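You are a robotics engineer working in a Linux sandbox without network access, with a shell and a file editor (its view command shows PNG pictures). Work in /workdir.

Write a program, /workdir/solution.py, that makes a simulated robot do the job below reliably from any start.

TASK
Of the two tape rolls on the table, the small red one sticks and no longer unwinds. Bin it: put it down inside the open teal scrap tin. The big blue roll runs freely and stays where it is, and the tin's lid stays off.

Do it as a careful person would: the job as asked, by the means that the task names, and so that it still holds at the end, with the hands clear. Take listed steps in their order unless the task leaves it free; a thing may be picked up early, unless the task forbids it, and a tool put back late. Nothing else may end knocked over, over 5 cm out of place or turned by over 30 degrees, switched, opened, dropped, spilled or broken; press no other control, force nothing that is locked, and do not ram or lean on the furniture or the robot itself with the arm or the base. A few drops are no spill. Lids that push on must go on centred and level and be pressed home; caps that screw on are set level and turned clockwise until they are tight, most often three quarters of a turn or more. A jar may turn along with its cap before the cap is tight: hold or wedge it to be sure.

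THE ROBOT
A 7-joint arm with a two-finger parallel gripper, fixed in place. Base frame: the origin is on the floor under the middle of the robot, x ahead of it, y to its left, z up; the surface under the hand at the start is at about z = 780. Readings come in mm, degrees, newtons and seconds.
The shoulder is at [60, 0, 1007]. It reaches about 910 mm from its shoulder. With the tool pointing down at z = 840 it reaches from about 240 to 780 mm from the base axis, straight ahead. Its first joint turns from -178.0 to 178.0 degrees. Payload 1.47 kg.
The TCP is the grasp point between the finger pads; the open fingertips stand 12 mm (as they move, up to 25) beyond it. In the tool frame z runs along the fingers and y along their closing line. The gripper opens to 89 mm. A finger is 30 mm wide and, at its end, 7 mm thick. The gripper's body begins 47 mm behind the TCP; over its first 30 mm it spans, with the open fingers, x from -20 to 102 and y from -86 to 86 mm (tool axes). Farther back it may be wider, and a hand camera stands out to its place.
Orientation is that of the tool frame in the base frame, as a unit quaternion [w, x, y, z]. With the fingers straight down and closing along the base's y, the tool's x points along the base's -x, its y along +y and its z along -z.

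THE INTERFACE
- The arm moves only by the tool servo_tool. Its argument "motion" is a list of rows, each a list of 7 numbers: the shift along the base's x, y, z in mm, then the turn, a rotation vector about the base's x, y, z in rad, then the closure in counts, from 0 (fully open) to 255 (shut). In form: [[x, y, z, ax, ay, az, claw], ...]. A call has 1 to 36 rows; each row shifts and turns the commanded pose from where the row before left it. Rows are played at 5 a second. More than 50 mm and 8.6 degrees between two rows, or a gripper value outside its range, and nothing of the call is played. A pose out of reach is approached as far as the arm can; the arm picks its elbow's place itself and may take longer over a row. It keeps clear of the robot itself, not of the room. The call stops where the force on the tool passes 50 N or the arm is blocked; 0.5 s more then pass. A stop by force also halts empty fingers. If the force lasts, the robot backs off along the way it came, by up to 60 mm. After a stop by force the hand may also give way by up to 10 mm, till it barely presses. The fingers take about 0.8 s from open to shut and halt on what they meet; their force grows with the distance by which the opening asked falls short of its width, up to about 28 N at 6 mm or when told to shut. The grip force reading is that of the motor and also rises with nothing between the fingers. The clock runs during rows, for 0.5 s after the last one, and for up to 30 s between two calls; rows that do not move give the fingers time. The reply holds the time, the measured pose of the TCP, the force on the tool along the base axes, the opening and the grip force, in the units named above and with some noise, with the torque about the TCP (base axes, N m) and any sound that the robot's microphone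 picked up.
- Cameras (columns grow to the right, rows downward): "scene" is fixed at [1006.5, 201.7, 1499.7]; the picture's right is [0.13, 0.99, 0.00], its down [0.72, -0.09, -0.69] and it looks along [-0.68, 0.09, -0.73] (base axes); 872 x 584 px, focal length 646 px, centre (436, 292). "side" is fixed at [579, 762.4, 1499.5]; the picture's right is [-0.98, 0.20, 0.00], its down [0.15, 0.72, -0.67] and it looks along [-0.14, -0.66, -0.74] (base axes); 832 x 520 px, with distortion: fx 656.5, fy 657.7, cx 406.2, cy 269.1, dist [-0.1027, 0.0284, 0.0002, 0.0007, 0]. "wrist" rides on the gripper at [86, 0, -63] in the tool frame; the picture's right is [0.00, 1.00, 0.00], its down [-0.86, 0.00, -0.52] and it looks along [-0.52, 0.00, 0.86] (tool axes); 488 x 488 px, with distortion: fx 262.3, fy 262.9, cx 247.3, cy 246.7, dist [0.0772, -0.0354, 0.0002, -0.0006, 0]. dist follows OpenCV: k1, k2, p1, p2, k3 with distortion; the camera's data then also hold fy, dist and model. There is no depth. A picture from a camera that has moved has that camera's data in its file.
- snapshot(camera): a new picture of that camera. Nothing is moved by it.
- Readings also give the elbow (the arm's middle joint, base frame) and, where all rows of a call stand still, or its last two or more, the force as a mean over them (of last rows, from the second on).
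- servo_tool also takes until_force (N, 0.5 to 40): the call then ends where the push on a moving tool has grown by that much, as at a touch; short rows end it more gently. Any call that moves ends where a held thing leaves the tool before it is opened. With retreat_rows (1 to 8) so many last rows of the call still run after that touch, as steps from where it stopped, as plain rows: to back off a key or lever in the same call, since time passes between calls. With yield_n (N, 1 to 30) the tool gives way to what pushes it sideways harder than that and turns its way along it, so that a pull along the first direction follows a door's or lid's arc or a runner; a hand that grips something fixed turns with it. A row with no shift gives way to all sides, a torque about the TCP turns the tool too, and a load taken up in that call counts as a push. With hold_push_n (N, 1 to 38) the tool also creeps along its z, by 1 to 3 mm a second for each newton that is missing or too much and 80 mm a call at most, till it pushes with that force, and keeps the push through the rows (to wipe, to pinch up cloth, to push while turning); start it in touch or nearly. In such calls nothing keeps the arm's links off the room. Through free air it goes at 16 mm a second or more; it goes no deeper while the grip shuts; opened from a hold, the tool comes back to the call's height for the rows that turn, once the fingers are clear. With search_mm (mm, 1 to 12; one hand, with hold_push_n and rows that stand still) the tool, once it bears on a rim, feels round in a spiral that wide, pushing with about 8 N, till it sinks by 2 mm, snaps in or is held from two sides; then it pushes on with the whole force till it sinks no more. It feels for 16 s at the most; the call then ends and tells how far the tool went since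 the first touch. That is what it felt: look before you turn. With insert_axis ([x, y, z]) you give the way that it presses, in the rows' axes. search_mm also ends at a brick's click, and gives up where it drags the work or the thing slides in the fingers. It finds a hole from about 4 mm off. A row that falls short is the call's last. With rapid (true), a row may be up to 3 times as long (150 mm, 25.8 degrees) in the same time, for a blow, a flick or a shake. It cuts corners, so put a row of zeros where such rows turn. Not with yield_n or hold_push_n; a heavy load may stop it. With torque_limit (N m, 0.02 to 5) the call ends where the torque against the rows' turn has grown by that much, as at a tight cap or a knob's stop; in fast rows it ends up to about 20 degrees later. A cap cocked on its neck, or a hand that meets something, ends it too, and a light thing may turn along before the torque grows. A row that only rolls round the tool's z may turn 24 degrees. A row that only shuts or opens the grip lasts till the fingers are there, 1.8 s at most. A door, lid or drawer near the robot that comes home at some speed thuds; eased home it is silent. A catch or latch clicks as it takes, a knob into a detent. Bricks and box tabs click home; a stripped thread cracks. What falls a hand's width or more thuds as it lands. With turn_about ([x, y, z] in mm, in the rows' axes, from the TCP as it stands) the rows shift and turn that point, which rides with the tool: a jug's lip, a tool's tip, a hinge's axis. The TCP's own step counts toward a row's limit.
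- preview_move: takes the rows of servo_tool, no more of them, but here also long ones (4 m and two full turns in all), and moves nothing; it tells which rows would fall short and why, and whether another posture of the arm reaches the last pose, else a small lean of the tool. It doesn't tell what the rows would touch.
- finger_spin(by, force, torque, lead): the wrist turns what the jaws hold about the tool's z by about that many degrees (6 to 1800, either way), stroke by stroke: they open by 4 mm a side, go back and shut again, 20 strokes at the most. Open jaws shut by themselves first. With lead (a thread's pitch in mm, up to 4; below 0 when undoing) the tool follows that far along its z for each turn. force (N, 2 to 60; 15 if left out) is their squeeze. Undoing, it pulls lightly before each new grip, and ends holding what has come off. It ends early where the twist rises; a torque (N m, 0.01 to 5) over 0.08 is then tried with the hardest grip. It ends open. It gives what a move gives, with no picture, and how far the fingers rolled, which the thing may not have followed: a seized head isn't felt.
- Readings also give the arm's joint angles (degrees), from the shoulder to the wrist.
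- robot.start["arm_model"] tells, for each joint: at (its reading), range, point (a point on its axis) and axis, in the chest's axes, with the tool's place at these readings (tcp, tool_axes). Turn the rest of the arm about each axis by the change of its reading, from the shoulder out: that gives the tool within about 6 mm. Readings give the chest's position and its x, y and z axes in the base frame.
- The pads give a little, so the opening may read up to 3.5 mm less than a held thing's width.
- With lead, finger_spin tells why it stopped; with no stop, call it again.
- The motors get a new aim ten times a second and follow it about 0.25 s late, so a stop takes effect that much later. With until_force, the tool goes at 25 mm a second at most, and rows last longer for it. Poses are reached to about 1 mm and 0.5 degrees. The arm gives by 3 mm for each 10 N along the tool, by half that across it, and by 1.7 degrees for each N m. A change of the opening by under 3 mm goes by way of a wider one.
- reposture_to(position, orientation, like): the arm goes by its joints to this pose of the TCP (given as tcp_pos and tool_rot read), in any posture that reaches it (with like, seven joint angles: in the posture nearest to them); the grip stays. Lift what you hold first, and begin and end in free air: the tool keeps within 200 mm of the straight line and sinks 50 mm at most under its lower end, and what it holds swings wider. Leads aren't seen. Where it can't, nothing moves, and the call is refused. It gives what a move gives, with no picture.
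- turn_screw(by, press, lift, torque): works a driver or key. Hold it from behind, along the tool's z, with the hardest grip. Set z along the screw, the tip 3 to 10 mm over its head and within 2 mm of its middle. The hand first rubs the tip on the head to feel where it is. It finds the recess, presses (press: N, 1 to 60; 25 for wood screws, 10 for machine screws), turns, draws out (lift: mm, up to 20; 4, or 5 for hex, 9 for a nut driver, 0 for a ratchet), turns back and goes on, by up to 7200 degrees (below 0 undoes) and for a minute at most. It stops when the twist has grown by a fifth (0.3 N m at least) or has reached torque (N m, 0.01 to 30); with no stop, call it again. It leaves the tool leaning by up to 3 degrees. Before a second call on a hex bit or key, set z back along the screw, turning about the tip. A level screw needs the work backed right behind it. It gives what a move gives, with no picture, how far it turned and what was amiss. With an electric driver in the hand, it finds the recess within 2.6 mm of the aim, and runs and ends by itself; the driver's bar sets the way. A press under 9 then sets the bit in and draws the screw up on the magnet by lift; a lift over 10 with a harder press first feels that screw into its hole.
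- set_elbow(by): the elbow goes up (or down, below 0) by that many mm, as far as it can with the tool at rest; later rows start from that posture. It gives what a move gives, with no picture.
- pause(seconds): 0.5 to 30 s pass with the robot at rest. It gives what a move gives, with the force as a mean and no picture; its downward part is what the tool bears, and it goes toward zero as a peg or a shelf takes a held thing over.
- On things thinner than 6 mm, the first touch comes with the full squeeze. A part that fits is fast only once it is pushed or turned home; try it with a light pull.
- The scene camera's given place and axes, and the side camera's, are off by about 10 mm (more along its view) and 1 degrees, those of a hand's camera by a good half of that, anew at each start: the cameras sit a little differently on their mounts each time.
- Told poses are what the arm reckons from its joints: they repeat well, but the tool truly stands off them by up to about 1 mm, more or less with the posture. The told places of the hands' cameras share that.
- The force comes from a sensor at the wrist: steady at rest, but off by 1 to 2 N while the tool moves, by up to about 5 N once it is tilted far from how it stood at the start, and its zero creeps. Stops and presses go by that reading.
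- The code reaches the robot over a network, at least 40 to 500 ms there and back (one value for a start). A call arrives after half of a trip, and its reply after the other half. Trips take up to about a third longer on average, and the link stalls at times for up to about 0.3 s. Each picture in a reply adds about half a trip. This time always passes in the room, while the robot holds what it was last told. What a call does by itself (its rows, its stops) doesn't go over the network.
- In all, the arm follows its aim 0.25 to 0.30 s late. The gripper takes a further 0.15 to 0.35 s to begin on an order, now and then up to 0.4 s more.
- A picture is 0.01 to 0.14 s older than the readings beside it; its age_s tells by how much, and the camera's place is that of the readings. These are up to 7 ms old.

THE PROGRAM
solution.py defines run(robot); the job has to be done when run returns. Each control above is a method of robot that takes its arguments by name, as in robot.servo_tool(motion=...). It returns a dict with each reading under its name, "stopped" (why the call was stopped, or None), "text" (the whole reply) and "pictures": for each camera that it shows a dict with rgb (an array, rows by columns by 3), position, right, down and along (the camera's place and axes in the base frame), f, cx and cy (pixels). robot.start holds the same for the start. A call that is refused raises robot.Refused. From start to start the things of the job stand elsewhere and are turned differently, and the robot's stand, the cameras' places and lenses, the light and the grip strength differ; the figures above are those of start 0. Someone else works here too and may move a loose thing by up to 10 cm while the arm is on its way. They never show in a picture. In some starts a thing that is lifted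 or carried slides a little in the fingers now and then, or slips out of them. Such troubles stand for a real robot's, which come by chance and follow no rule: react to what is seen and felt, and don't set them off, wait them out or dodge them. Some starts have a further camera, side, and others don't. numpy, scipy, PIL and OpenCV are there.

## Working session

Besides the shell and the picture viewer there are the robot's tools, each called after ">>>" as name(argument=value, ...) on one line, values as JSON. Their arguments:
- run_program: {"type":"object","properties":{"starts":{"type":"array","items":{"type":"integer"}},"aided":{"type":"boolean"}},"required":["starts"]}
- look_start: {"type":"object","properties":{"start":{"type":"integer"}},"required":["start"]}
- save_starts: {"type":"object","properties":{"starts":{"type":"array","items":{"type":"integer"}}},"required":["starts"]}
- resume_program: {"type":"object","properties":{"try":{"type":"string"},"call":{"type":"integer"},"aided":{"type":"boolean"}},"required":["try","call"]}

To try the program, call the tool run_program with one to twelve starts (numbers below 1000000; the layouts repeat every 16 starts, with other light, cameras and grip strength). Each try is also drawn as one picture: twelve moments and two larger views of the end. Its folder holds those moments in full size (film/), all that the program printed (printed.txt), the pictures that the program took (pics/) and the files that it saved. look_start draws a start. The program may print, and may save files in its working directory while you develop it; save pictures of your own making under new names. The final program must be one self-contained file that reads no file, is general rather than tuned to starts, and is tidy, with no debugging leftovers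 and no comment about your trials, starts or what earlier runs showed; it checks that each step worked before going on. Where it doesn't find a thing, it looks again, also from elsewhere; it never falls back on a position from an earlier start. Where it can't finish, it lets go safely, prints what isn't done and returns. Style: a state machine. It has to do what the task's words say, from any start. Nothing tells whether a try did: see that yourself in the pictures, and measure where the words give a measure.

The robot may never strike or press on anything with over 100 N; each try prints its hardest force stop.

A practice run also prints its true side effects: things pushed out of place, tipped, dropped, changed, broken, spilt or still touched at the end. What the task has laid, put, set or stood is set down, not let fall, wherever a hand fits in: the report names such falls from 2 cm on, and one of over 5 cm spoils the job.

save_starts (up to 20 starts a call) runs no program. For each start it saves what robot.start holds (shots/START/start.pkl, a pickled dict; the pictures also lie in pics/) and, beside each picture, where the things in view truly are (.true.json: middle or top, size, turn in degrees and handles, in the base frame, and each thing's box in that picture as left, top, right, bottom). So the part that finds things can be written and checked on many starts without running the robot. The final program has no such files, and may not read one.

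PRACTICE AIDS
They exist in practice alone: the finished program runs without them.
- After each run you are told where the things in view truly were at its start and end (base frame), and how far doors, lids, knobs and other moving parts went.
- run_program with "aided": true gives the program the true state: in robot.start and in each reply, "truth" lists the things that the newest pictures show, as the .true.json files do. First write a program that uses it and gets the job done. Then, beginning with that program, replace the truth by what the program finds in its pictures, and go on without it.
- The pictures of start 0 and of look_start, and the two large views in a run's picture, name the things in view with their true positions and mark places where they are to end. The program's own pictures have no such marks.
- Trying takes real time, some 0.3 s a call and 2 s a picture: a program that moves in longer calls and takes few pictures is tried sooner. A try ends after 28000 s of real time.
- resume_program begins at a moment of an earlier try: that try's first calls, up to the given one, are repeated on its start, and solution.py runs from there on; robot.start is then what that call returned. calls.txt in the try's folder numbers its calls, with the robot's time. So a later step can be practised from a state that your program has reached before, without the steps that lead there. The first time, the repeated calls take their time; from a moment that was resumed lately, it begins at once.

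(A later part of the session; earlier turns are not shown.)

```bash
cd /workdir; cat dev/b_vision.py
```

```text
# ------------------------------------------------------------------ vision

CAMERA_PLACE = np.array([86.0, 0.0, -63.0])
CAMERA_AXES = np.column_stack([[0, 1, 0], unit(np.array([-0.856, 0, -0.517])),
                               unit(np.array([-0.517, 0, 0.856]))])


class Mount:
    """What is known of the hand camera's true seat: a shift and a turn (rad) in its axes."""

    def __init__(self):
        self.offset = np.zeros(6)
        self.weight = np.diag(1 / np.array([4.0, 4.0, 5.0, 0.01, 0.01, 0.01]))


class View:
    """An undistorted picture with its camera. Hand pictures get a mount and an opening."""

    def __init__(self, picture, mount=None, width=None):
        self.K = np.array([[picture["f"], 0, picture["cx"]],
                           [0, picture.get("fy", picture["f"]), picture["cy"]], [0, 0, 1.0]])
        self.told_place = np.array(picture["position"], float)
        self.told_axes = Rotation.from_matrix(np.column_stack(
            [picture["right"], picture["down"], picture["along"]])).as_matrix()
        self.mount = mount
        raw = np.ascontiguousarray(picture["rgb"]).astype(np.float32)
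        self.size = raw.shape[1::-1]
        maps = cv2.initUndistortRectifyMap(self.K, np.array(picture.get("dist", np.zeros(5)), float),
                                           None, self.K, self.size, cv2.CV_32FC1)
        rgb = cv2.remap(raw, *maps, cv2.INTER_CUBIC, borderMode=cv2.BORDER_REPLICATE).clip(0, 255)
        self.open = ((maps[0] > 1) & (maps[0] < self.size[0] - 2)
                     & (maps[1] > 1) & (maps[1] < self.size[1] - 2))
        if mount is not None:
            self.open &= ~self._hand_mask(width)
        self.grey = rgb.mean(axis=2)
        plain = self.open & (self.grey > 50) & (self.grey < 220) & (np.ptp(rgb, axis=2) < 0.45 * self.grey)
        if plain.any():
            cast = np.median(rgb[plain] / self.grey[plain, None], axis=0)
            rgb = rgb / cast.astype(np.float32)
        red, green, blue = cv2.split(cv2.GaussianBlur(rgb, (0, 0), 0.8))
        self.tone = {"red": red - green, "teal": green - red}
        self.mask = {
            "red": (red - green > 0.27 * (red + green) + 5) & (green - blue < 0.36 * (red - blue)) & self.open,
            "teal": ((green - red > 0.11 * (red + green) + 3) & (blue - green < 0.35 * (green - red))
                     & (green - blue < 0.9 * (green - red)) & self.open),
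        }

    def _hand_mask(self, width):
        shift, spin = self.mount.offset[:3], Rotation.from_rotvec(self.mount.offset[3:]).as_matrix()
        mask = np.zeros(self.size[::-1], np.uint8)
        for part in hand_parts(width)[:7]:
            local = ((part - CAMERA_PLACE) @ CAMERA_AXES - shift) @ spin
            pixels = local @ self.K.T
            pixels = pixels[:, :2] / np.maximum(pixels[:, 2:], 5.0)
            cv2.fillConvexPoly(mask, cv2.convexHull(pixels.round().astype(np.int32)), 1)
        margin = 6 if self.mount.offset.any() else 18
        return cv2.dilate(mask, cv2.getStructuringElement(cv2.MORPH_ELLIPSE, (2 * margin + 1,) * 2)) > 0

    def pose(self, offset=None):
        if self.mount is None:
            return self.told_place, self.told_axes
        offset = self.mount.offset if offset is None else offset
        return (self.told_place + self.told_axes @ offset[:3],
                self.told_axes @ Rotation.from_rotvec(offset[3:]).as_matrix())

    def project(self, points, offset=None):
        place, axes = self.pose(offset)
        pixels = (points - place) @ axes @ self.K.T
        return pixels[..., :2] / np.maximum(pixels[..., 2:], 1.0)

    def on_level(self, pixels, z):
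        """Where the rays through these pixels meet the level z."""
        place, axes = self.pose()
        rays = np.insert(np.asarray(pixels, float), 2, 1.0, axis=-1) @ np.linalg.inv(self.K).T @ axes.T
        return place + rays * ((z - place[2]) / np.minimum(rays[..., 2], -1e-3))[..., None]

    @staticmethod
    def sample(image, pixels):
        return map_coordinates(image.astype(np.float32), [pixels[..., 1], pixels[..., 0]], order=1)


def match_colour(view, shape, thing, slack):
    """Slide the shape's drawn colour over the picture: the best overlap (0 to 1) and its shift."""
    ring = circle(32) @ frame_about(thing.axis).T
    facing = np.sign((view.pose()[0] - thing.centre) @ thing.axis)
    end = facing * thing.axis * shape.height / 2
    body = view.project(thing.centre + np.vstack([shape.radius * ring + end, shape.radius * ring - end]))
    disc = view.project(thing.centre + shape.disc * ring + end)
    extent = np.ptp(body, axis=0).max()
    middle = body.mean(axis=0)
    if not 12 < extent < 420 or (middle < 0).any() or (middle >= view.size).any():
        return 0.0, np.zeros(2)
    corner = np.floor(body.min(axis=0) - 0.12 * extent).astype(int)
    size = np.ceil(body.max(axis=0) + 0.12 * extent).astype(int) - corner
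    drawn = np.zeros(size[::-1], np.uint8)
    for outline, value in ((body, 1), (disc, 0)):
        cv2.fillConvexPoly(drawn, cv2.convexHull(((outline - corner) * 16).astype(np.int32)), value, shift=4)
    near = cv2.dilate(drawn, np.ones((int(0.24 * extent) | 1,) * 2, np.uint8))
    inner = disc.mean(axis=0) + 0.8 * (disc - disc.mean(axis=0))
    cv2.fillConvexPoly(near, cv2.convexHull((inner - corner).round().astype(np.int32)), 4)
    reach = int(slack * extent / (2 * shape.radius)) + 1
    shift = np.float32([[1, 0, reach - corner[0]], [0, 1, reach - corner[1]]])
    coloured, visible = (cv2.warpAffine(image.astype(np.float32), shift, tuple(size + 2 * reach))
                         for image in (view.mask[shape.colour], view.open))
    both, seen, around = (cv2.matchTemplate(image, template.astype(np.float32), cv2.TM_CCORR)
                          for image, template in ((coloured, drawn), (visible, drawn), (coloured, near)))
    overlap = both / (np.maximum(seen, 0.6 * drawn.sum()) + around - both + 0.02 * (near > 0).sum())
    row, column = np.unravel_index(np.argmax(overlap), overlap.shape)
    return float(overlap[row, column]), np.array([column, row]) - reach


def spot(view, shape, axes):
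    """Scored guesses at the shape standing on the bench, one for each patch of its colour."""
    count, _, stats, middles = cv2.connectedComponentsWithStats(view.mask[shape.colour].astype(np.uint8))
    guesses = []
    for area, middle in zip(stats[1:, cv2.CC_STAT_AREA], middles[1:]):
        point = view.on_level(middle, BENCH_Z + shape.height / 2)
        true_area = area * (np.linalg.norm(point - view.pose()[0]) / view.K[0, 0]) ** 2
        if not 250 < true_area < 20 * shape.radius ** 2 or np.hypot(*point[:2]) > 1150:
            continue
        tries = []
        for axis in axes:
            level = BENCH_Z + rest_height(shape, axis)
            centre = view.on_level(middle, level)
            for slack in (1.2 * shape.radius, 0.3 * shape.radius):
                score, shift = match_colour(view, shape, Thing(centre, axis), slack)
                centre = view.on_level(view.project(centre) + shift, level)
            tries.append((score, Thing(centre, axis)))
        guesses.append(max(tries, key=lambda scored: scored[0]))
    return [guess for guess in guesses if guess[0] > 0.25]


def find(views, shape, axes):
    """Places where the views agree on the shape, best first, as (weight, thing)."""
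    guesses = [(score, thing, view) for view in views for score, thing in spot(view, shape, axes)]
    places = []
    for score, thing, _ in sorted(guesses, key=lambda guess: -guess[0]):
        if all(np.linalg.norm(thing.centre - other.centre) > 60 for _, other in places):
            votes = {id(view): s for s, other, view in sorted(guesses, key=lambda guess: guess[0])
                     if np.linalg.norm(thing.centre - other.centre) <= 60}
            places.append((sum(s ** 3 for s in votes.values()), thing))
    return sorted(places, key=lambda place: -place[0])


def outline(view, shape, thing):
    """Points of the shape's visible edges in its own frame, with their normals in the picture.

    The normals point away from the colour. The last result marks edges that have colour on one side.
    """
    frame = frame_about(thing.axis)
    eye = (view.pose()[0] - thing.centre) @ frame
    ring = circle(72)
    side_seen = ring @ eye > shape.radius
    points, along, sense, coloured = [], [], [], []
    for end in (-1, 1):
        lift = UP * end * shape.height / 2
        face_seen = end * eye[2] > shape.height / 2
        edges = [(shape.radius, side_seen != face_seen, 1)]
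        if face_seen:
            edges.append((shape.disc, side_seen | (shape.disc < shape.radius), -1))
        for radius, chosen, sign in edges:
            points.append(radius * ring[chosen] + lift)
            along.append(np.cross(UP, ring[chosen]))
            sense.append(np.column_stack([np.tile(lift if sign < 0 else 0 * lift, (chosen.sum(), 1)),
                                          np.full(chosen.sum(), sign)]))
            coloured.append(side_seen[chosen] | (shape.disc < shape.radius))
    points, along, sense, coloured = (np.concatenate(v) for v in (points, along, sense, coloured))
    pixels = view.project(thing.centre + points @ frame.T)
    tangents = unit(view.project(thing.centre + (points + along) @ frame.T) - pixels)
    normals = tangents[:, ::-1] * [1, -1]
    outward = pixels - view.project(thing.centre + sense[:, :3] @ frame.T)
    normals *= (np.sign((normals * outward).sum(axis=1)) * sense[:, 3])[:, None]
    return points, pixels, normals, coloured


def trace_edges(view, shape, thing, reach):
    """Look across the outline for the true edges: model points, found pixels, normals, share found."""
    points, pixels, normals, coloured = outline(view, shape, thing)
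    steps = np.arange(-reach - 1, reach + 1.01, 0.5)
    probes = pixels[:, None] + steps[:, None] * normals[:, None]
    in_sight = view.sample(view.open, probes).min(axis=1) > 0.99
    tone, grey = view.sample(view.tone[shape.colour], probes), view.sample(view.grey, probes)
    response = tone[:, :-4] - tone[:, 4:]
    response[~coloured] = 0.5 * np.abs(grey[:, :-4] - grey[:, 4:])[~coloured]
    best = np.argmax(response * (1 - 0.4 * (steps[2:-2] / reach) ** 2), axis=1).clip(1, len(steps) - 6)
    before, peak, after = (response[np.arange(len(best)), best + k] for k in (-1, 0, 1))
    curve = np.minimum(before - 2 * peak + after, -1e-3)
    distance = steps[2:-2][best] + 0.5 * np.clip((before - after) / (2 * curve), -1, 1)
    found = in_sight & (peak > (9 if shape is ROLL else 4))
    return points[found], (pixels + distance[:, None] * normals)[found], normals[found], in_sight.sum()


def fit(views, shape, guess, level_sd, tilt_sd, calibrate=False, reaches=(9, 5, 3)):
    """Fit the shape to the edges in the views.

    level_sd and tilt_sd say how far its height and axis may leave the guess. With calibrate the hand
    camera's seat is fitted too. Returns the thing, for each view the share of the outline that fits,
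    and the mount as this fit has it.
    """
    mount = views[0].mount
    basis = frame_about(guess.axis)
    prior = mount.offset.copy() if calibrate else np.zeros(0)
    values = np.concatenate([guess.centre, [0.0, 0.0], prior])

    def swing(v):
        return Rotation.from_rotvec(basis[:, :2] @ v[3:5]).as_matrix()

    def misses(v, view, edges):
        points, pixels, normals = edges
        model = view.project(v[:3] + points @ swing(v).T, v[5:] if calibrate else None)
        return ((model - pixels) * normals).sum(axis=1)

    def residuals(v):
        parts = [np.arcsinh(2 * misses(v, view, edges)) / 4 for view, edges in zip(views, traced)]
        parts += [(v[:3] - guess.centre) / [100.0, 100.0, level_sd], v[3:5] / np.radians(tilt_sd)]
        if calibrate:
            parts.append(mount.weight @ (v[5:] - prior))
        return np.concatenate(parts)

    for reach in reaches:
        thing = Thing(values[:3], swing(values) @ guess.axis)
        traced, in_sight = [], []
        if calibrate:
            mount.offset = values[5:]
        for view in views:
            points, pixels, normals, count = trace_edges(view, shape, thing, reach)
            traced.append((points @ frame_about(thing.axis).T @ swing(values), pixels, normals))
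            in_sight.append(count)
        result = least_squares(residuals, values, x_scale="jac", max_nfev=15)
        values = result.x
    shares = np.array([(np.abs(misses(values, view, edges)) < 1.3).sum() / max(count, 45)
                       for view, edges, count in zip(views, traced, in_sight)])
    learnt = Mount()
    if calibrate:
        mount.offset, learnt.offset = prior, values[5:]
        spread = np.linalg.inv(result.jac.T @ result.jac)[5:, 5:]
        learnt.weight = np.linalg.cholesky(np.linalg.inv(spread)).T
    return Thing(values[:3], swing(values) @ guess.axis), shares, learnt
```

```bash
cd /workdir; cat dev/c_stereo.py; cat dev/d_plan.py
```

```text
def texture(view):
    """Fine detail of a view, and its local power."""
    bright = np.sqrt(view.grey + 6)
    detail = (cv2.GaussianBlur(bright, (0, 0), 0.7) - cv2.GaussianBlur(bright, (0, 0), 3.0)) * view.open
    return detail, cv2.blur(detail * detail, (7, 7))


def edge_points(view, others):
    """Points in space for the edges of one view, at the level where the other views agree with it."""
    def from_level(v, z):
        place, axes = v.pose()
        return v.K @ axes.T @ np.column_stack([np.eye(3)[:, :2], z * UP - place])

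    detail, power = texture(view)
    edges = cv2.Canny(cv2.GaussianBlur(15 * np.sqrt(view.grey + 6), (0, 0), 1.0).astype(np.uint8),
                      12, 24, L2gradient=True) > 0
    red = cv2.morphologyEx(view.mask["red"].astype(np.uint8), cv2.MORPH_CLOSE, np.ones((41, 41), np.uint8))
    usable = cv2.erode((view.open & (red == 0)).astype(np.uint8), np.ones((9, 9), np.uint8)) > 0
    rows, columns = np.nonzero(edges & usable & (power > 0.008))
    if not len(rows):
        return np.zeros((0, 3))
    levels = np.arange(BENCH_Z - 12, BENCH_Z + 215, 3.0)
    details = [texture(other)[0] for other in others]
    scores = np.empty((len(levels), len(rows)), np.float32)
    for index, z in enumerate(levels):
        agreement = []
        for other, image in zip(others, details):
            warped = cv2.warpPerspective(image, from_level(other, z) @ np.linalg.inv(from_level(view, z)),
                                         view.size, flags=cv2.INTER_LINEAR | cv2.WARP_INVERSE_MAP)
            shared, own = (cv2.blur(warped * factor, (7, 7))[rows, columns] for factor in (detail, warped))
            agreement.append(shared / np.sqrt((power[rows, columns] + 0.002) * (own + 0.002)))
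        scores[index] = np.sort(agreement, axis=0)[-2:].mean(axis=0)
    best = scores.argmax(axis=0)
    rival = np.where(np.abs(np.arange(len(levels))[:, None] - best) > 5, scores, -1).max(axis=0)
    sure = (scores.max(axis=0) > 0.65) & (scores.max(axis=0) - rival > 0.05)
    return view.on_level(np.column_stack([columns, rows])[sure], levels[best[sure]])


def blank_votes(points, views):
    """For each point, how many views show a plain surface where it would be."""
    votes = np.zeros(len(points))
    for view in views:
        pixels = view.project(points)
        votes += (view.sample(view.open, pixels) > 0.99) & (view.sample(texture(view)[1], pixels) < 0.003)
    return votes


def map_obstacles(views, witnesses):
    """Points on whatever stands above the bench, the red roll left out.

    Little can hide a high point, so the witnesses, which may be older views, weed out false ones there.
    """
    clouds = []
    for view in views:
        others = sorted((v for v in views if v is not view),
                        key=lambda v: np.linalg.norm(v.told_place - view.told_place))
        points = edge_points(view, others[:4])
        clouds.append(points[points[:, 2] > BENCH_Z + 5])
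    points = np.vstack(clouds)
    support = sum(cKDTree(cloud).query(points)[0] < 3.5 for cloud in clouds)
    high = points[:, 2] > BENCH_Z + TIN.height + 10
    real = (support - blank_votes(points, views) >= 2) & ~(high & (blank_votes(points, witnesses) >= 2))
    points, first = np.unique(np.round(points[real] / 3) * 3, axis=0, return_index=True)
    if not len(points):
        return points
    pairs = cKDTree(points).query_pairs(6.5, output_type="ndarray")
    links = coo_matrix((np.ones(len(pairs)), tuple(pairs.T)), shape=(len(points),) * 2)
    group = connected_components(links, directed=False)[1]
    strength = np.bincount(group, weights=support[real][first] - 1.7)
    return points[strength[group] >= np.where(high[real][first], 25, 8)]


# ---------------------------------------------------------------- planning

SHOULDER = np.array([60.0, 0.0, 1007.0])
WRIST_REACH = (245.0, 640.0)
SPIN_LIMIT = 150.0
FINGERS_DOWN = np.diag([1.0, -1.0, -1.0])
PINCH_OPENING = 32.0
RELEASE_WIDENING = 7.0

Pose = namedtuple("Pose", "place axes")
Grasp = namedtuple("Grasp", "pose opening retreat")


def bearing(place):
    return np.degrees(np.arctan2(place[..., 1] - SHOULDER[1], place[..., 0] - SHOULDER[0]))


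def swing_to(direction):
    """Rotation vector that takes straight down to this direction."""
    axis = np.cross(-UP, direction)
    return unit(axis) * np.arctan2(np.linalg.norm(axis), -direction[2])


def posed(place, swing, spin):
    """The pose with this lean (a rotation vector) and spin; at spin 0 the camera is on the far side."""
    return Pose(place, Rotation.from_rotvec(swing).as_matrix() @ turn(UP, bearing(place) - spin) @ FINGERS_DOWN)


def lean_and_spin(pose):
    swing = swing_to(pose.axes[:, 2])
    x = Rotation.from_rotvec(-swing).apply(pose.axes[:, 0])
    return swing, wrap(bearing(pose.place) - np.degrees(np.arctan2(x[1], x[0])))


def outward(degrees, direction):
    """Rotation vector that leans the fingers by so much toward the given bearing."""
    return -np.radians(degrees) * heading(direction + 90)


def shifted(pose, shift):
    return Pose(pose.place + shift, pose.axes)


def in_reach(place, z_axis):
    """Whether the arm's wrist can stand behind a tool at this place that points this way."""
    flange = place - 247.0 * z_axis - SHOULDER
    along = (flange * z_axis).sum(axis=-1)
    across = np.linalg.norm(flange - along[..., None] * z_axis, axis=-1)
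    distance = np.hypot(along, across - 76.0)
    return (distance > WRIST_REACH[0]) & (distance < WRIST_REACH[1])


def between(start, goal, spin=None, step=15.0):
    """Poses from start to goal, the start left out; the wrist never spins through its stop."""
    (swing0, spin0), (swing1, spin1) = lean_and_spin(start), lean_and_spin(goal)
    spin0 = spin0 if spin is None else spin
    angle = (abs(wrap(bearing(goal.place) - bearing(start.place)) - (spin1 - spin0))
             + np.degrees(np.linalg.norm(swing1 - swing0)))
    count = int(max(np.linalg.norm(goal.place - start.place) / step, angle / min(step / 3.5, 7.0))) + 1
    return [posed(start.place + t * (goal.place - start.place), swing0 + t * (swing1 - swing0),
                  spin0 + t * (spin1 - spin0)) for t in np.arange(1, count + 1) / count]


def cylinder_points(shape, thing, count=24, ends=(-1, 1)):
    ring = shape.radius * circle(count) @ frame_about(thing.axis).T
    return thing.centre + np.vstack([ring + end * thing.axis * shape.height / 2 for end in ends])


def in_tool(thing, pose):
    return Thing((thing.centre - pose.place) @ pose.axes, thing.axis @ pose.axes)


def in_base(thing, pose):
    return Thing(pose.place + pose.axes @ thing.centre, pose.axes @ thing.axis)


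class Hand:
    """The hand at one opening, with the roll if it holds it, for tests of clearance."""

    def __init__(self, width, held=None):
        parts = hand_parts(width) + ([] if held is None else [cylinder_points(ROLL, held, 12)])
        planes = [np.unique(ConvexHull(part).equations.round(4), axis=0) for part in parts]
        self.planes = np.vstack(planes).astype(np.float32)
        self.starts = np.cumsum([0] + [len(p) for p in planes[:-1]])
        self.corners = np.vstack(parts)
        self.body = np.vstack(hand_parts(width)[2:])

    def lowest(self, pose):
        return pose.place[2] + (self.corners @ pose.axes[2]).min()

    def gap(self, pose, obstacles):
        """Distance to the nearest obstacle, or from all but the fingers to the bench."""
        local = (obstacles - pose.place) @ pose.axes
        local = local[((local > self.corners.min(axis=0) - 30) & (local < self.corners.max(axis=0) + 30)).all(axis=1)]
        heights = self.planes[:, :3] @ local.T.astype(np.float32) + self.planes[:, 3:]
        bench = pose.place[2] + (self.body @ pose.axes[2]).min() - BENCH_Z
        return float(np.maximum.reduceat(heights, self.starts).min(initial=min(30.0, bench + 8)))

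    def path_gap(self, poses, obstacles, enough=-np.inf):
        """Least gap along the poses; below zero where one is out of reach."""
        least = 30.0
        for pose in poses:
            least = min(least, self.gap(pose, obstacles) if in_reach(pose.place, pose.axes[:, 2]) else -50.0)
            if least < enough:
                break
        return least


def way_up(hand, pose, level, obstacles):
    """The clearest straight way from the pose to where the hand is above the level: its gap and end."""
    rise = max(level - hand.lowest(pose), 0.0)
    flat = pose.axes[:, 2] * [1, 1, 0]
    backs = [-heading(bearing(pose.place))] + ([-unit(flat)] if np.linalg.norm(flat) > 0.1 else [])
    best = (-np.inf, -np.inf, pose)
    for slant, back in [(0, backs[0])] + list(product((15, 30, 45), backs)):
        end = shifted(pose, rise * (UP + np.tan(np.radians(slant)) * back))
        gap = hand.path_gap(between(pose, end), obstacles, best[1])
        if min(gap, 18) - slant / 15 > best[0]:
            best = (min(gap, 18) - slant / 15, gap, end)
        if gap >= 18 or rise == 0:
            break
    return best[1:]


def plan_route(hand, start, goal, obstacles):
    """Up, across and down: the gap on the way and the two ends of the crossing."""
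    best = (-np.inf, start, goal)
    for level in BENCH_Z + TIN.height + np.array([14.0, 40.0, 70.0, 100.0, 140.0]):
        (gap0, top0), (gap1, top1) = (way_up(hand, pose, level, obstacles) for pose in (start, goal))
        gap = min(gap0 + 6, gap1 + 6, hand.path_gap(between(top0, top1), obstacles, best[0]))
        if gap > best[0] + 2:
            best = (gap, top0, top1)
        if gap >= 13:
            break
    return best


def wall_pinch(roll, yaw, tilt, side):
    """One finger in the roll's hole, one outside. With a tilt a corner of the fingers leads."""
    axis = roll.axis * np.sign(roll.axis[2])
    flat = Rotation.from_rotvec(swing_to(-axis)).as_matrix() @ turn(UP, yaw) @ FINGERS_DOWN
    axes = flat @ turn([0, 1, 0], tilt)
    sin, cos = np.sin(np.radians(abs(tilt))), np.cos(np.radians(tilt))
    blade = 2 * FINGER_HALF_WIDTH
    depth = min(13.0, max((blade + 2 - blade * cos) * cos / max(sin, 0.01), 0) if sin < 0.35 else 29 * sin * cos)
    ahead = min(blade * cos, depth * cos / max(sin, 0.01))
    extent = ahead + depth * sin / cos
    lead = 1 if tilt >= 0 else -1
    corner = (roll.centre + axis * (ROLL.height / 2 - depth)
              + lead * flat[:, 0] * (min(extent / 2, FINGER_HALF_WIDTH) - ahead)
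              + side * flat[:, 1] * (PINCH_OPENING / 2 + 4))
    place = corner + lead * FINGER_HALF_WIDTH * axes[:, 0] - fingertip_z(PINCH_OPENING) * axes[:, 2]
    return Grasp(Pose(place, axes), PINCH_OPENING, axis * (depth + 12))


def face_pinch(roll, yaw, tilt, side):
    """For a roll that stands on its edge: a finger on each flat face, near its top."""
    y = side * roll.axis
    z = turn(y, tilt) @ unit(np.cross(y, np.cross(y, UP)))
    opening = ROLL.height + 22
    place = roll.centre - (12 + fingertip_z(ROLL.height)) * z
    return Grasp(Pose(place, np.column_stack([np.cross(y, z), y, z])), opening, -32 * z)


def lean_needed(tin):
    """The least outward lean with which the hand reaches over the tin."""
    for lean in range(0, 60, 2):
        z = posed(tin.centre, outward(lean, bearing(tin.centre)), 0).axes[:, 2]
        if in_reach(tin.centre + 20 * UP, z) and in_reach(tin.centre + 85 * UP, z):
            return lean
    return 60


def plan_grasps(roll, tin, obstacles):
    """Ways to take the roll, best first, as (maker, its arguments).

    A far tin needs a leaning hand; a pinch with the same lean lets the roll go in level.
    """
    lying = abs(roll.axis[2]) > 0.6
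    maker, yaws = (wall_pinch, range(0, 360, 15)) if lying else (face_pinch, [0])
    wanted = min(lean_needed(tin), 35) if lying else 0
    options = []
    for choice in product(yaws, (0, 9, -9, 18, -18, 27, -27, 35, -35, 43, -43, 50), (-1, 1)):
        grasp = maker(roll, *choice)
        z, spin = grasp.pose.axes[:, 2], lean_and_spin(grasp.pose)[1]
        if (abs(spin) < SPIN_LIMIT and z @ heading(bearing(roll.centre)) > -0.2
                and in_reach(grasp.pose.place, z) and in_reach(grasp.pose.place + grasp.retreat, z)):
            options.append((0.25 * abs(choice[1] - wanted) + 0.1 * abs(choice[1]) + 0.02 * abs(spin), choice, grasp))
    ranked = []
    for cost, choice, grasp in sorted(options, key=lambda option: option[0]):
        if len(ranked) >= 6 and cost > sorted(c for c, _ in ranked)[5]:
            break
        hover = shifted(grasp.pose, grasp.retreat)
        gap = Hand(grasp.opening).path_gap([grasp.pose, hover], obstacles, 3)
        if gap >= 3:
            loaded = Hand(grasp.opening, in_tool(roll, grasp.pose))
            gap = min(gap, way_up(loaded, hover, BENCH_Z + TIN.height + 40, obstacles)[0])
        if gap >= 3:
            ranked.append((cost + 0.08 * max(20 - gap, 0) ** 2, choice))
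    return [(maker, choice) for _, choice in sorted(ranked)]


def edge_samples(parts, spacing=3.0):
    """Points along the edges of convex parts."""
    points = []
    for part in parts:
        hull = ConvexHull(part)
        for face, neighbours in enumerate(hull.neighbors):
            for corner, other in enumerate(neighbours):
                if other > face and hull.equations[face, :3] @ hull.equations[other, :3] < 0.99:
                    a, b = part[np.delete(hull.simplices[face], corner)]
                    points.append(np.linspace(a, b, int(np.linalg.norm(b - a) / spacing) + 2))
    return np.unique(np.vstack(points).round(), axis=0)


def plan_placings(held, width, tin, obstacles, spin_now):
    """Poses that hold the roll as low in the tin as the hand can get, best first.

    Each comes with the pose straight above it at which the roll is clear of the rim.
    """
    inner = TIN.radius - TIN_WALL
    rim, floor = tin.centre[2] + TIN.height / 2, tin.centre[2] - TIN.height / 2 + TIN_WALL
    skin = edge_samples(hand_parts(width + RELEASE_WIDENING)[:10])
    skin = (skin[skin[:, 2] > -85] - held.centre).astype(np.float32)
    edge = cylinder_points(ROLL, held, 16) - held.centre
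    offsets = np.vstack([np.zeros((1, 3)), 4 * circle(6), 8 * circle(12)])[:, :2].astype(np.float32)
    out = bearing(tin.centre)
    leans = [(0, 0)] + list(product((5, 10), range(0, 360, 30))) + list(product(range(15, 60, 4), range(-45, 46, 9)))
    options = []
    for (lean, direction), spin in product(leans, range(-135, 136, 15)):
        axes = posed(tin.centre, outward(lean, out + direction), spin).axes
        axis, reach_back = axes @ held.axis, axes @ held.centre
        slope = np.degrees(np.arccos(min(abs(axis[2]), 1.0)))
        if 48 < slope < 70 or not in_reach(tin.centre - 9 * heading(out) - reach_back, axes[:, 2]):
            continue
        points = skin @ axes.T.astype(np.float32)
        radii = np.linalg.norm(points[:, :2] + offsets[:, None], axis=2)
        beside = np.maximum(np.abs(radii - (inner + TIN.radius) / 2) - TIN_WALL / 2 - 2.0, 0)
        resting = floor + rest_height(ROLL, axis)
        heights = np.maximum((rim + 1 - points[:, 2] - 12 * beside).max(axis=1), resting)
        play = inner - np.linalg.norm((edge @ axes.T)[:, :2] + offsets[:, None], axis=2).max(axis=1)
        places = np.column_stack([tin.centre[:2] + offsets, heights]) - reach_back
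        rises = rim + 10 + rest_height(ROLL, axis) - heights
        costs = (heights - floor + 0.7 * (heights - resting) + 0.2 * min(slope, 90 - slope) + 0.05 * lean
                 + 0.015 * abs(spin - spin_now) + 1.5 * np.maximum(6 - play, 0))
        costs[(play < 3.5) | (rises < 25) | ~in_reach(places, axes[:, 2])
              | ~in_reach(places + rises[:, None] * UP, axes[:, 2])] = np.inf
        best = np.argmin(costs)
        if np.isfinite(costs[best]):
            options.append((costs[best], Pose(places[best], axes), rises[best]))
    hand, ranked = Hand(width + RELEASE_WIDENING, held), []
    for cost, pose, rise in sorted(options, key=lambda option: option[0]):
        if len(ranked) >= 6 and cost > sorted(option[0] for option in ranked)[5]:
            break
        entry = shifted(pose, rise * UP)
        gap = hand.path_gap([pose] + between(pose, entry), obstacles, 3)
        if gap >= 3:
            ranked.append((cost + 0.08 * max(16 - gap, 0) ** 2, pose, entry))
    return [option[1:] for option in sorted(ranked, key=lambda option: option[0])]
```

```bash
cd /workdir; cat dev/base.py; cat dev/p5.py; cat dev/t_plan.py; cat dev/t_fit.py
```

```text
import numpy as np, cv2, pickle, json
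from scipy.spatial.transform import Rotation as Rot
def quat2R(q): return Rot.from_quat([q[1],q[2],q[3],q[0]]).as_matrix()
def R2quat(R):
    q=Rot.from_matrix(R).as_quat(); return [q[3],q[0],q[1],q[2]]
def Rz(a): return Rot.from_euler('z',a,degrees=True).as_matrix()
def Ry(a): return Rot.from_euler('y',a,degrees=True).as_matrix()
def Rx(a): return Rot.from_euler('x',a,degrees=True).as_matrix()
DOWN=np.diag([-1.,1.,-1.])
class Arm:
    def __init__(s,robot):
        s.r=robot; s.last=robot.start; s.claw=0; s.sync()
    def sync(s):
        s.p=np.array(s.last['tcp_pos'],float); s.R=quat2R(s.last['tool_rot'])
    def rows(s,p,R,claw,step=40,astep=7):
        d=np.array(p,float)-s.p; rv=Rot.from_matrix(R@s.R.T).as_rotvec()
        n=int(max(1,np.ceil(np.linalg.norm(d)/step),np.ceil(np.degrees(np.linalg.norm(rv))/astep)))
        return [[*map(float,d/n),*map(float,rv/n),int(claw)]]*n
    def go(s,p=None,R=None,claw=None,step=40,astep=7,hold=0,**kw):
        p=s.p if p is None else np.array(p,float); R=s.R if R is None else R
        if claw is not None: s.claw=claw
        rows=s.rows(p,R,s.claw,step,astep)+[[0,0,0,0,0,0,int(s.claw)]]*hold
        while rows:
            s.last=s.r.servo_tool(motion=rows[:36],**kw); rows=rows[36:]
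            if s.last['stopped']: break
        if s.last['stopped']: s.sync()
        else: s.p=p; s.R=R
        l=s.last
        print('go',np.round(p,1),'->',l['tcp_pos'],'rot err %.1f'%np.degrees(Rot.from_matrix(quat2R(l['tool_rot'])@R.T).magnitude()),'F',l['contact_force'],'w',l['grip_width'],l['grasp_force'],'stop',l['stopped'])
        return l
    def snap(s,c='wrist'):
        r=s.r.snapshot(camera=c); return r
def truth(d,name):
    for t in d['truth']:
        if t['name']==name: return t
def cl(w): return int(np.clip(round((88.7-w)/0.35),0,255))
def tipz(w): return -90.9+np.sqrt(55**2-(w/2-9)**2)+61
def show(a,tag):
    r=a.snap()
    for t in r['truth']:
        if t['name'] in('insulating tape','scrap tin'): print('   ',tag,t['name'],t['centre'],'tilt',t['tilt'],t['foot_top_z'])
    return r
SH=np.array([60.,0,1007])
def azim(p): return np.degrees(np.arctan2(p[1],p[0]-60))
def orient(p,lean,spin): return Rz(azim(p))@Ry(-lean)@Rz(180)@DOWN@Rz(spin)
def run(robot):
    a=Arm(robot)
    roll=np.array(truth(robot.start,'insulating tape')['centre']); tin=np.array(truth(robot.start,'scrap tin')['centre'])
    j7=robot.start['joint angles'][6]
    x=a.R[:,0]; spin=azim(a.p)-np.degrees(np.arctan2(x[1],x[0])); spin=j7+(spin-j7+180)%360-180
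    st=[a.p.copy(),0.,spin]
    def fly(p,lean,spin):
        n=int(np.ceil(max(np.linalg.norm(p-st[0])/40,(abs(spin-st[2])+abs(lean-st[1])+abs(azim(p)-azim(st[0])))/7,1)))
        rows=[]
        for t in np.arange(1,n+1)/n:
            q=st[0]+(p-st[0])*t; R=orient(q,st[1]+(lean-st[1])*t,st[2]+(spin-st[2])*t)
            rows.append([*map(float,q-a.p),*map(float,Rot.from_matrix(R@a.R.T).as_rotvec()),0]); a.p,a.R=q,R
        rows+=[[0]*7]
        while rows:
            l=robot.servo_tool(motion=rows[:36]); rows=rows[36:]
        st[:]=p,lean,spin
        print('POSE',np.round(p),round(lean),spin,'err %.1f %.1f'%(np.linalg.norm(l['tcp_pos']-p),np.degrees(Rot.from_matrix(quat2R(l['tool_rot'])@R.T).magnitude())),l['joint angles'],l['time'],l['stopped'],file=log)
    log=open('log.txt','w'); out=[]
    sg=np.sign(spin)
    for name,T in (('tin',tin),('roll',roll)):
        r=np.hypot(T[0]-60,T[1]); lean=np.clip((r-300)/12,8,35)
        z=orient(T,lean,0)[:,2]; p=T-z*(1030-T[2])/-z[2]
        for s in (100,50,0,-50,-100):
            fly(p,lean,sg*s); q=a.snap(); out.append((name,q['pictures']['wrist'],q['truth']))
        sg=-sg
    if not getattr(run,'x',0):
        print(robot.preview_move(motion=[[0,0,10,0,0,0,0],[400,300,0,0,0,0,0]]))
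    log.close(); pickle.dump(out,open('survey.pkl','wb'))
import sys,pickle,json,glob,time
exec(open('dev/t_st.py').read().split("if __name__")[0]+open('dev/d_plan.py').read())
np.set_printoptions(precision=1,suppress=True,linewidth=200)
# model against the touches
for w,oy,ox,th,meas in((0,0,0,0,825.5),(21,0,0,0,827.8),(27,0,0,0,829.3),(40,0,0,0,834.6),(50,0,0,0,838.3),(21,5,0,0,831),(21,10,0,0,835.3),(21,0,15,0,831.4),(21,0,0,20,30.4),(21,0,-12,20,27.7),(21,0,0,35,26.6),(21,0,-12,35,22)):
    sk=edge_samples(hand_parts(w)[:10],0.5); R=turn([0,1,0],-th)@FINGERS_DOWN
    for s in np.arange(-30,60,.25):
        P=np.array([ox,oy,860])+s*R[:,2]+sk@R.T; r=np.hypot(P[:,0],P[:,1])
        if ((r>44)&(r<48)&(P[:,2]<860)).any(): break
    print(w,oy,ox,th,'meas',meas,'model',s if th else 860-s)
for f in sorted(glob.glob('runs/007*/survey.pkl')):
    d=pickle.load(open(f,'rb')); m=Mount()
    tr={t['name']:np.array(t['centre']) for k in d for t in k[2]}
    vs=[View(p,m,88.7) for _,p,_ in d]
    roll,sh_,l=fit(vs[5:],ROLL,Thing(tr['insulating tape'],UP),2.0,10,True); m.offset,m.weight=l.offset,l.weight
    roll=Thing(roll.centre,UP); tin=Thing(tr['scrap tin'],UP)
    P=np.vstack([map_obstacles(vs[:5],vs),map_obstacles(vs[5:],vs)])
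    P=P[(np.linalg.norm(P[:,:2]-tin.centre[:2],axis=1)>58)|(P[:,2]>870)]
    print(f,'high pts near roll',P[(P[:,2]>935)&(np.linalg.norm(P[:,:2]-roll.centre[:2],axis=1)<150)].shape)
    Q=np.vstack([P,cylinder_points(TIN,tin,72,(-.5,0,.5,1))])
    t0=time.time(); G=plan_grasps(roll,tin,Q); print('  need',lean_needed(tin),'%.1fs'%(time.time()-t0))
    for mk,c in G[:3]:
        g=mk(roll,*c); print('  ',c,'spin %.0f'%lean_and_spin(g.pose)[1],g.pose.place-roll.centre,'gap',round(Hand(32).gap(g.pose,Q),1))
    mk,c=G[0]; g=mk(roll,*c); held=in_tool(roll,g.pose)
    t0=time.time(); L=plan_placings(held,20,tin,P,lean_and_spin(g.pose)[1]); print('  place %.1fs'%(time.time()-t0))
    for p,e in L[:3]:
        b=in_base(held,p); sw,sp=lean_and_spin(p); print('  lean %.0f spin %.0f'%(np.degrees(np.linalg.norm(sw)),sp),'roll',b.centre-[*tin.centre[:2],793.5],'slope %.0f low %.1f gap %.1f'%(np.degrees(np.arccos(abs(b.axis[2]))),b.centre[2]-rest_height(ROLL,b.axis)-784,Hand(27,held).gap(p,P)))
    t0=time.time(); r=plan_route(Hand(21,held),shifted(g.pose,g.retreat),L[0][1],Q); print('  route',round(r[0],1),r[1].place-g.pose.place,r[2].place-L[0][1].place,'%.1fs'%(time.time()-t0))
import sys,pickle,json,glob,time
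exec(open('dev/a_head.py').read()+open('dev/b_vision.py').read())
np.set_printoptions(precision=2,suppress=True,linewidth=200)
AX=[UP]+[heading(a) for a in range(0,180,30)]
for f in sorted(glob.glob('runs/*/survey.pkl')):
    d=pickle.load(open(f,'rb')); m=Mount(); print(f)
    for sh,n,ax,k in((TIN,'scrap tin',[UP],d[:5]),(ROLL,'insulating tape',AX,d[5:])):
        t0=time.time()
        tr=np.array([t['centre'] for t in k[-1][2] if t['name']==n][0])
        vs=[View(p,m,88.7) for _,p,_ in k]
        pl=find(vs,sh,ax)
        th,sh_,l=fit(vs,sh,pl[0][1],2.0,1 if sh is TIN else 10,True)
        m.offset,m.weight=l.offset,l.weight
        print('  ',n,' '.join('%.2f@%d'%(w,np.linalg.norm(t.centre-tr)) for w,t in pl[:3]),'err',th.centre-tr,'ax',th.axis,'sh',sh_,'m',m.offset*[1,1,1,57,57,57],'%.1fs'%(time.time()-t0))
```

View /workdir/start0/pics/000_scene.png

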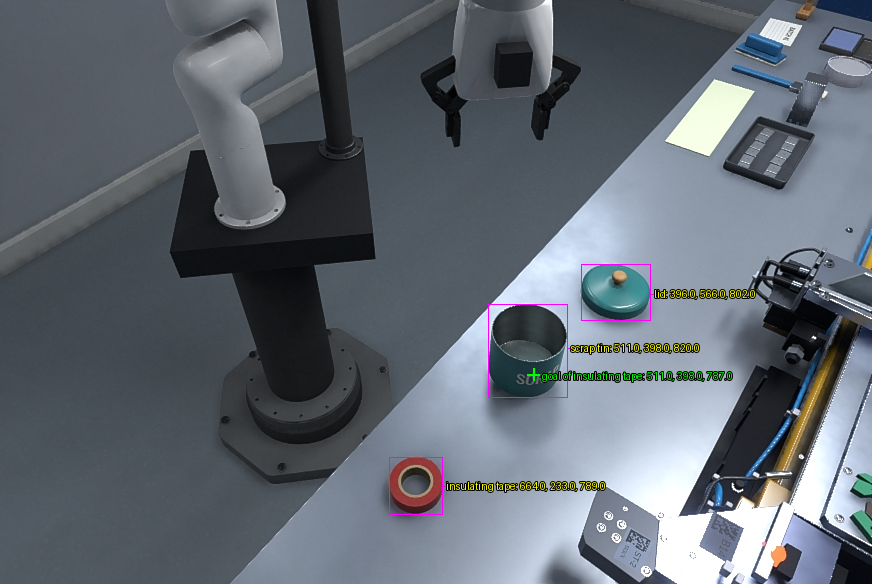

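```bash
cd /workdir; ls runs; cat runs/007_start8/log.txt; python3 - <<'E'
import pickle
d=pickle.load(open('shots/0/start.pkl','rb'))
for k,v in d.items():
    if k=='pictures': print(k,{c:list(p) for c,p in v.items()})
    else: print(k,repr(v)[:700])
E
nproc; free -g
```

```text
002_start0
003_start0
004_start16
004_start5
005_start0
006_start5
007_start13
007_start7
007_start8
007_start9
POSE [ 294.  678. 1030.] 35 -100.0 err 0.6 0.2 [71.6, 24.1, -0.7, 89.2, 0.3, 31.6, -100.3] 2.3 None
POSE [ 294.  678. 1030.] 35 -50.0 err 0.4 0.3 [80.0, 24.4, -10.9, 89.4, 8.0, 31.5, -54.9] 5.0 None
POSE [ 294.  678. 1030.] 35 -0.0 err 0.4 0.2 [88.5, 25.8, -21.4, 88.5, 15.8, 33.0, -9.7] 7.7 None
POSE [ 294.  678. 1030.] 35 50.0 err 0.4 0.3 [94.8, 27.1, -29.3, 88.4, 22.1, 33.5, 36.6] 10.4 None
POSE [ 294.  678. 1030.] 35 100.0 err 0.5 0.2 [102.1, 29.7, -39.3, 87.5, 30.6, 36.0, 81.9] 13.2 None
POSE [ 240.  532. 1030.] 35 100.0 err 0.7 0.2 [121.1, -7.9, -49.1, 126.7, -13.1, 23.9, 109.3] 15.3 None
POSE [ 240.  532. 1030.] 35 50.0 err 0.8 0.1 [129.7, -9.6, -57.4, 126.6, -18.3, 24.3, 63.2] 18.0 None
POSE [ 240.  532. 1030.] 35 0.0 err 0.7 0.3 [141.1, -13.9, -67.9, 126.0, -28.1, 26.0, 19.9] 20.7 None
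POSE [ 240.  532. 1030.] 35 -50.0 err 0.5 0.1 [150.0, -20.4, -74.9, 124.6, -40.1, 29.9, -21.7] 23.4 None
POSE [ 240.  532. 1030.] 35 -100.0 err 0.4 0.4 [155.9, -29.7, -77.3, 123.2, -52.8, 36.2, -64.0] 26.1 None
stopped None
text 'time: 0.0\ntcp_pos: [389.7, 365.2, 1084.6]\ntool_rot: [0.0, 0.0, 1.0, 0.0]\ncontact_force: [0.0, 0.0, 0.0]\nmoment: [0.0, 0.0, 0.0]\ngrip_width: 88.7\ngrasp_force: 0.0\njoint angles: [47.9, 2.7, 0.0, 94.4, 0.0, 82.8, -132.1]\nelbow: [104.0, 49.1, 1297.0]\nchest position: [-0.0, -0.0, 1007.0]\nchest axes: [[1.0, 0.0004, 0.0], [-0.0004, 1.0, 0.0], [0.0, 0.0, 1.0]]'
time 0.0
tcp_pos [389.7, 365.2, 1084.6]
tool_rot [0.0, 0.0, 1.0, 0.0]
contact_force [0.0, 0.0, 0.0]
moment [0.0, 0.0, 0.0]
grip_width 88.7
grasp_force 0.0
joint angles [47.9, 2.7, 0.0, 94.4, 0.0, 82.8, -132.1]
elbow [104.0, 49.1, 1297.0]
chest position [-0.0, -0.0, 1007.0]
chest axes [[1.0, 0.0004, 0.0], [-0.0004, 1.0, 0.0], [0.0, 0.0, 1.0]]
pictures {'scene': ['position', 'right', 'down', 'along', 'f', 'cx', 'cy', 'age_s', 'rgb'], 'wrist': ['position', 'right', 'down', 'along', 'f', 'cx', 'cy', 'fy', 'dist', 'model', 'age_s', 'rgb'], 'side': ['position', 'right', 'down', 'along', 'f', 'cx', 'cy', 'fy', 'dist', 'model', 'age_s', 'rgb']}
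arm_model {'at': [47.93, 2.74, -0.02, 94.43, -0.03, 82.8, -132.1], 'range': [[-175.0, 175.0], [-116.0, 118.0], [-175.0, 175.0], [-3.0, 181.0], [-175.0, 175.0], [-95.0, 178.0], [-175.0, 175.0]], 'point': [[60.0, 0.0, 0.0], [60.0, 0.0, 0.0], [69.4, 10.4, 292.7], [104.5, 49.3, 290.2], [338.8, 308.7, 324.3], [338.8, 308.7, 324.3], [389.8, 365.1, 227.4]], 'axis': [[0.0, 0.0, 1.0], [-0.7424, 0.67, 0.0], [0.032, 0.0354, 0.9989], [-0.7421, 0.6702, 0.0], [0.665, 0.7364, -0.1248], [-0.7422, 0.6702, -0.0005], [0.0007, 0.0001, -1.0]], 'slides': [False, False, False, False, False, False, False], 'tcp': [389.9, 365.1, 77.6], 'tool_axes': [[-1.0, -0.0004, -0.0007], [-0.0004, 1.0, 0.0001], [0.0007, 0.0001, -1.0]]}
2
               total        used        free      shared  buff/cache   available
Mem:               3           0           3           0           0           3
Swap:              0           0           0
```

```bash
cd /workdir; python3 - <<'E'
import json,numpy as np
for s in range(16):
    t=json.load(open(f'shots/{s}/pics/000_scene.true.json')) if 0 else None
import glob
print(glob.glob('shots/0/**',recursive=True))
E
cat dev/t_find.py; cat dev/t_st.py
```

```text
['shots/0/', 'shots/0/start.pkl', 'shots/0/pics', 'shots/0/pics/000_wrist.true.json', 'shots/0/pics/000_scene.png', 'shots/0/pics/000_side.true.json', 'shots/0/pics/000_wrist.json', 'shots/0/pics/000_scene.json', 'shots/0/pics/000_scene.true.json', 'shots/0/pics/000_wrist.png', 'shots/0/pics/000_side.json', 'shots/0/pics/000_side.png']
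import sys,pickle,json,glob,time
exec(open('dev/a_head.py').read()+open('dev/b_vision.py').read())
AX=[UP]+[heading(a) for a in range(0,180,30)]
for f in sorted(glob.glob('shots/*/start.pkl'),key=lambda f:int(f.split('/')[1])):
    d=pickle.load(open(f,'rb')); tr={}
    for g in glob.glob(f.replace('start.pkl','pics/*.true.json')):
        for t in json.load(open(g))['things']: tr[t['name']]=np.array(t['centre'])
    t0=time.time()
    vs={c:View(p,Mount() if c=='wrist' else None,88.7) for c,p in d['pictures'].items()}
    out=f.split('/')[1]
    for sh,n,ax in((ROLL,'insulating tape',AX),(TIN,'scrap tin',[UP])):
        pl=find(list(vs.values()),sh,ax)
        out+=' | '+' '.join('%.2f@%d%s'%(w,np.linalg.norm(t.centre-tr[n]),'' if t.axis[2] else 'e') for w,t in pl[:3])
        pl=find([vs['scene'],vs['wrist']],sh,ax)
        out+=' / '+' '.join('%.2f@%d%s'%(w,np.linalg.norm(t.centre-tr[n]),'' if t.axis[2] else 'e') for w,t in pl[:2])
    print(out,'%.1fs'%(time.time()-t0))
import sys,pickle,json,glob,time
exec(open('dev/a_head.py').read()+open('dev/b_vision.py').read()+open('dev/c_stereo.py').read())
def draw(P,c,marks=(),S=330,k=1.4):
    n=int(2*S*k); im=np.full((n,n,3),255,np.uint8)
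    P=P[np.argsort(P[:,2])]
    col=cv2.applyColorMap(np.clip((P[:,2]-780)/200*255,0,255).astype(np.uint8)[:,None],cv2.COLORMAP_TURBO)[:,0]
    f=lambda p:(int((c[1]-p[1]+S)*k),int((c[0]-p[0]+S)*k))
    for p,q in zip(P,col): cv2.circle(im,f(p),2,tuple(map(int,q)),-1)
    for p,r in marks: cv2.circle(im,f(p),int(r*k),(255,0,255),1)
    for i in range(0,201,20):
        q=cv2.applyColorMap(np.uint8([[i/200*255]]),cv2.COLORMAP_TURBO)[0,0]
        cv2.putText(im,str(780+i),(2,14+i),0,.5,tuple(map(int,q)),2)
    return im
if __name__=='__main__':
  ims=[]
  for f in sorted(glob.glob('runs/*/survey.pkl')):
    d=pickle.load(open(f,'rb')); m=Mount()
    tr={t['name']:np.array(t['centre']) for k in d for t in k[2]}
    vs=[View(p,m,88.7) for _,p,_ in d]
    th,sh_,l=fit(vs[5:],ROLL,Thing(tr['insulating tape'],UP),2.0,10,True); m.offset,m.weight=l.offset,l.weight
    vs=[View(p,m,88.7) for _,p,_ in d]
    t0=time.time()
    P=np.vstack([map_obstacles(vs[:5],vs),map_obstacles(vs[5:],vs)]); print(f,len(P),time.time()-t0)
    ims.append(draw(P,(tr['insulating tape']+tr['scrap tin'])/2,[(tr['insulating tape'],31),(tr['scrap tin'],48)],S=290,k=1.3))
  cv2.imwrite('/tmp/a.png',np.vstack([np.hstack(ims[:2]),np.hstack(ims[2:4])]))
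```

```bash
cd /workdir; python3 - <<'E'
import pickle,json,glob,numpy as np
from scipy.spatial.transform import Rotation as R
np.set_printoptions(precision=2,suppress=True,linewidth=220)
for s in range(16):
    d=pickle.load(open(f'shots/{s}/start.pkl','rb'))
    q=d['tool_rot'];A=R.from_quat([*q[1:],q[0]]).as_matrix();p=np.array(d['tcp_pos']);w=d['pictures']['wrist']
    tr={}
    for g in glob.glob(f'shots/{s}/pics/*.true.json'):
        for t in json.load(open(g))['things']: tr[t['name']]=t
    print(s,p,d['chest position'],d['arm_model']['point'][1],(np.array(w['position'])-p)@A,np.array(w['along'])@A,round(w['f']),w['rgb'].shape[:2],'|',tr['insulating tape']['centre'],tr['insulating tape']['size'],tr['scrap tin']['centre'],tr['scrap tin']['size'],d['joint angles'][6])
print(list(tr), tr['scrap tin'])
E
```

```text
0 [ 389.7  365.2 1084.6] [-0.0, -0.0, 1007.0] [60.0, 0.0, 0.0] [ 86.    0.  -62.5] [-0.52  0.    0.86] 262 (488, 488) | [664.0, 233.0, 789.0] [62.0, 62.0, 19.0] [511.0, 398.0, 820.0] [96.0, 96.0, 80.0] -132.1
1 [ 421.     1.  1099.9] [-0.0, 0.1, 1007.1] [60.0, 0.0, 0.0] [ 86.    -0.16 -62.8 ] [-0.52 -0.    0.86] 262 (488, 488) | [722.0, 339.0, 789.0] [62.0, 62.0, 19.0] [695.0, 503.0, 820.0] [96.0, 96.0, 80.0] 145.1
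2 [ 388.2   53.2 1081.9] [-0.0, 0.0, 1006.9] [60.0, 0.0, 0.0] [ 85.83   0.1  -62.63] [-0.52  0.    0.86] 262 (488, 488) | [683.0, 316.0, 789.0] [62.0, 62.0, 19.0] [480.0, 339.0, 820.0] [96.0, 96.0, 80.0] -139.2
3 [ 268.9  419.3 1167.1] [0.2, -0.1, 1006.9] [60.0, 0.0, 0.0] [ 86.5   0.  -62.9] [-0.52  0.    0.86] 262 (488, 488) | [626.0, 317.0, 791.0] [62.0, 62.0, 19.0] [393.0, 226.0, 820.0] [96.0, 96.0, 80.0] -116.5
4 [ 313.   297.8 1155.7] [0.0, 0.1, 1007.0] [60.0, 0.0, 0.0] [ 86.23   0.16 -62.63] [-0.52 -0.    0.86] 262 (488, 488) | [724.0, 156.0, 789.0] [62.0, 62.0, 19.0] [616.0, 429.0, 820.0] [96.0, 96.0, 80.0] -130.3
5 [ 289.4  386.1 1147.7] [-0.1, -0.0, 1007.1] [60.0, 0.0, 0.0] [ 86.3  -0.3 -62.8] [-0.52  0.    0.85] 262 (488, 488) | [633.0, 385.0, 789.0] [62.0, 62.0, 19.0] [478.0, 335.0, 820.0] [96.0, 96.0, 80.0] -120.8
6 [ 180.3  307.9 1112.6] [0.1, 0.0, 1007.0] [60.0, 0.0, 0.0] [ 86.4    0.27 -62.7 ] [-0.52 -0.    0.86] 262 (488, 488) | [723.0, 279.0, 789.0] [62.0, 62.0, 19.0] [584.0, 355.0, 820.0] [96.0, 96.0, 80.0] -111.7
7 [ 380.7   91.7 1071.2] [-0.2, 0.0, 1006.9] [60.0, 0.0, 0.0] [ 86.5    0.25 -63.  ] [-0.52  0.    0.86] 262 (488, 488) | [727.0, 368.0, 789.0] [62.0, 62.0, 19.0] [615.0, 184.0, 820.0] [96.0, 96.0, 80.0] -141.3
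8 [ 151.2  460.8 1113.5] [-0.1, -0.1, 1006.9] [60.0, 0.0, 0.0] [ 85.8  -0.2 -62.8] [-0.52  0.    0.86] 262 (488, 488) | [294.0, 692.0, 789.0] [62.0, 62.0, 19.0] [342.0, 817.0, 820.0] [96.0, 96.0, 80.0] -101.2
9 [ 359.7   61.9 1087. ] [-0.1, 0.0, 1007.0] [60.0, 0.0, 0.0] [ 85.9   -0.45 -62.6 ] [-0.52 -0.    0.86] 262 (488, 488) | [693.0, 526.0, 789.0] [62.0, 62.0, 19.0] [626.0, 400.0, 820.0] [96.0, 96.0, 80.0] -135.6
10 [ 359.7  245.2 1176.6] [-0.1, 0.1, 1007.0] [60.0, 0.0, 0.0] [ 85.87  -0.17 -62.77] [-0.52  0.    0.86] 262 (488, 488) | [633.0, 297.0, 789.0] [62.0, 62.0, 19.0] [591.0, 470.0, 820.0] [96.0, 96.0, 80.0] -140.4
11 [ 377.9  102.8 1177.9] [-0.0, -0.1, 1007.0] [60.0, 0.0, 0.0] [ 86.   -0.1 -62.6] [-0.52 -0.    0.86] 262 (488, 488) | [534.0, 264.0, 789.0] [62.0, 62.0, 19.0] [752.0, 323.0, 820.0] [96.0, 96.0, 80.0] -136.5
12 [ 461.5  -40.9 1155.8] [0.2, -0.1, 1007.0] [60.0, 0.0, 0.0] [ 86.5    0.33 -62.7 ] [-0.52 -0.    0.85] 262 (488, 488) | [568.0, 378.0, 789.0] [62.0, 62.0, 19.0] [458.0, 494.0, 820.0] [96.0, 96.0, 80.0] -143.1
13 [ 423.4 -180.7 1175.3] [-0.0, 0.2, 1007.0] [60.0, 0.0, 0.0] [ 86.5    0.07 -62.8 ] [-0.52  0.    0.86] 262 (488, 488) | [489.0, -496.0, 789.0] [62.0, 62.0, 19.0] [603.0, -281.0, 820.0] [96.0, 96.0, 80.0] 150.8
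14 [ 181.1  354.7 1115.9] [0.1, 0.0, 1006.8] [60.0, 0.0, 0.0] [ 86.3    0.27 -62.7 ] [-0.52 -0.    0.86] 262 (488, 488) | [658.0, 232.0, 789.0] [62.0, 62.0, 19.0] [650.0, 541.0, 820.0] [96.0, 96.0, 80.0] -109.0
15 [ 458.8  -60.7 1178.6] [-0.1, 0.0, 1007.0] [60.0, 0.0, 0.0] [ 85.7    0.03 -62.6 ] [-0.52 -0.    0.86] 262 (488, 488) | [802.0, 174.0, 789.0] [62.0, 62.0, 19.0] [687.0, 335.0, 820.0] [96.0, 96.0, 80.0] -146.3
['insulating tape', 'scrap tin'] {'name': 'scrap tin', 'centre': [687.0, 335.0, 820.0], 'size': [96.0, 96.0, 80.0], 'yaw': 77.0, 'tilt': 0, 'foot_top_z': [780.0, 860.0], 'box': [524, 332, 606, 422]}
```

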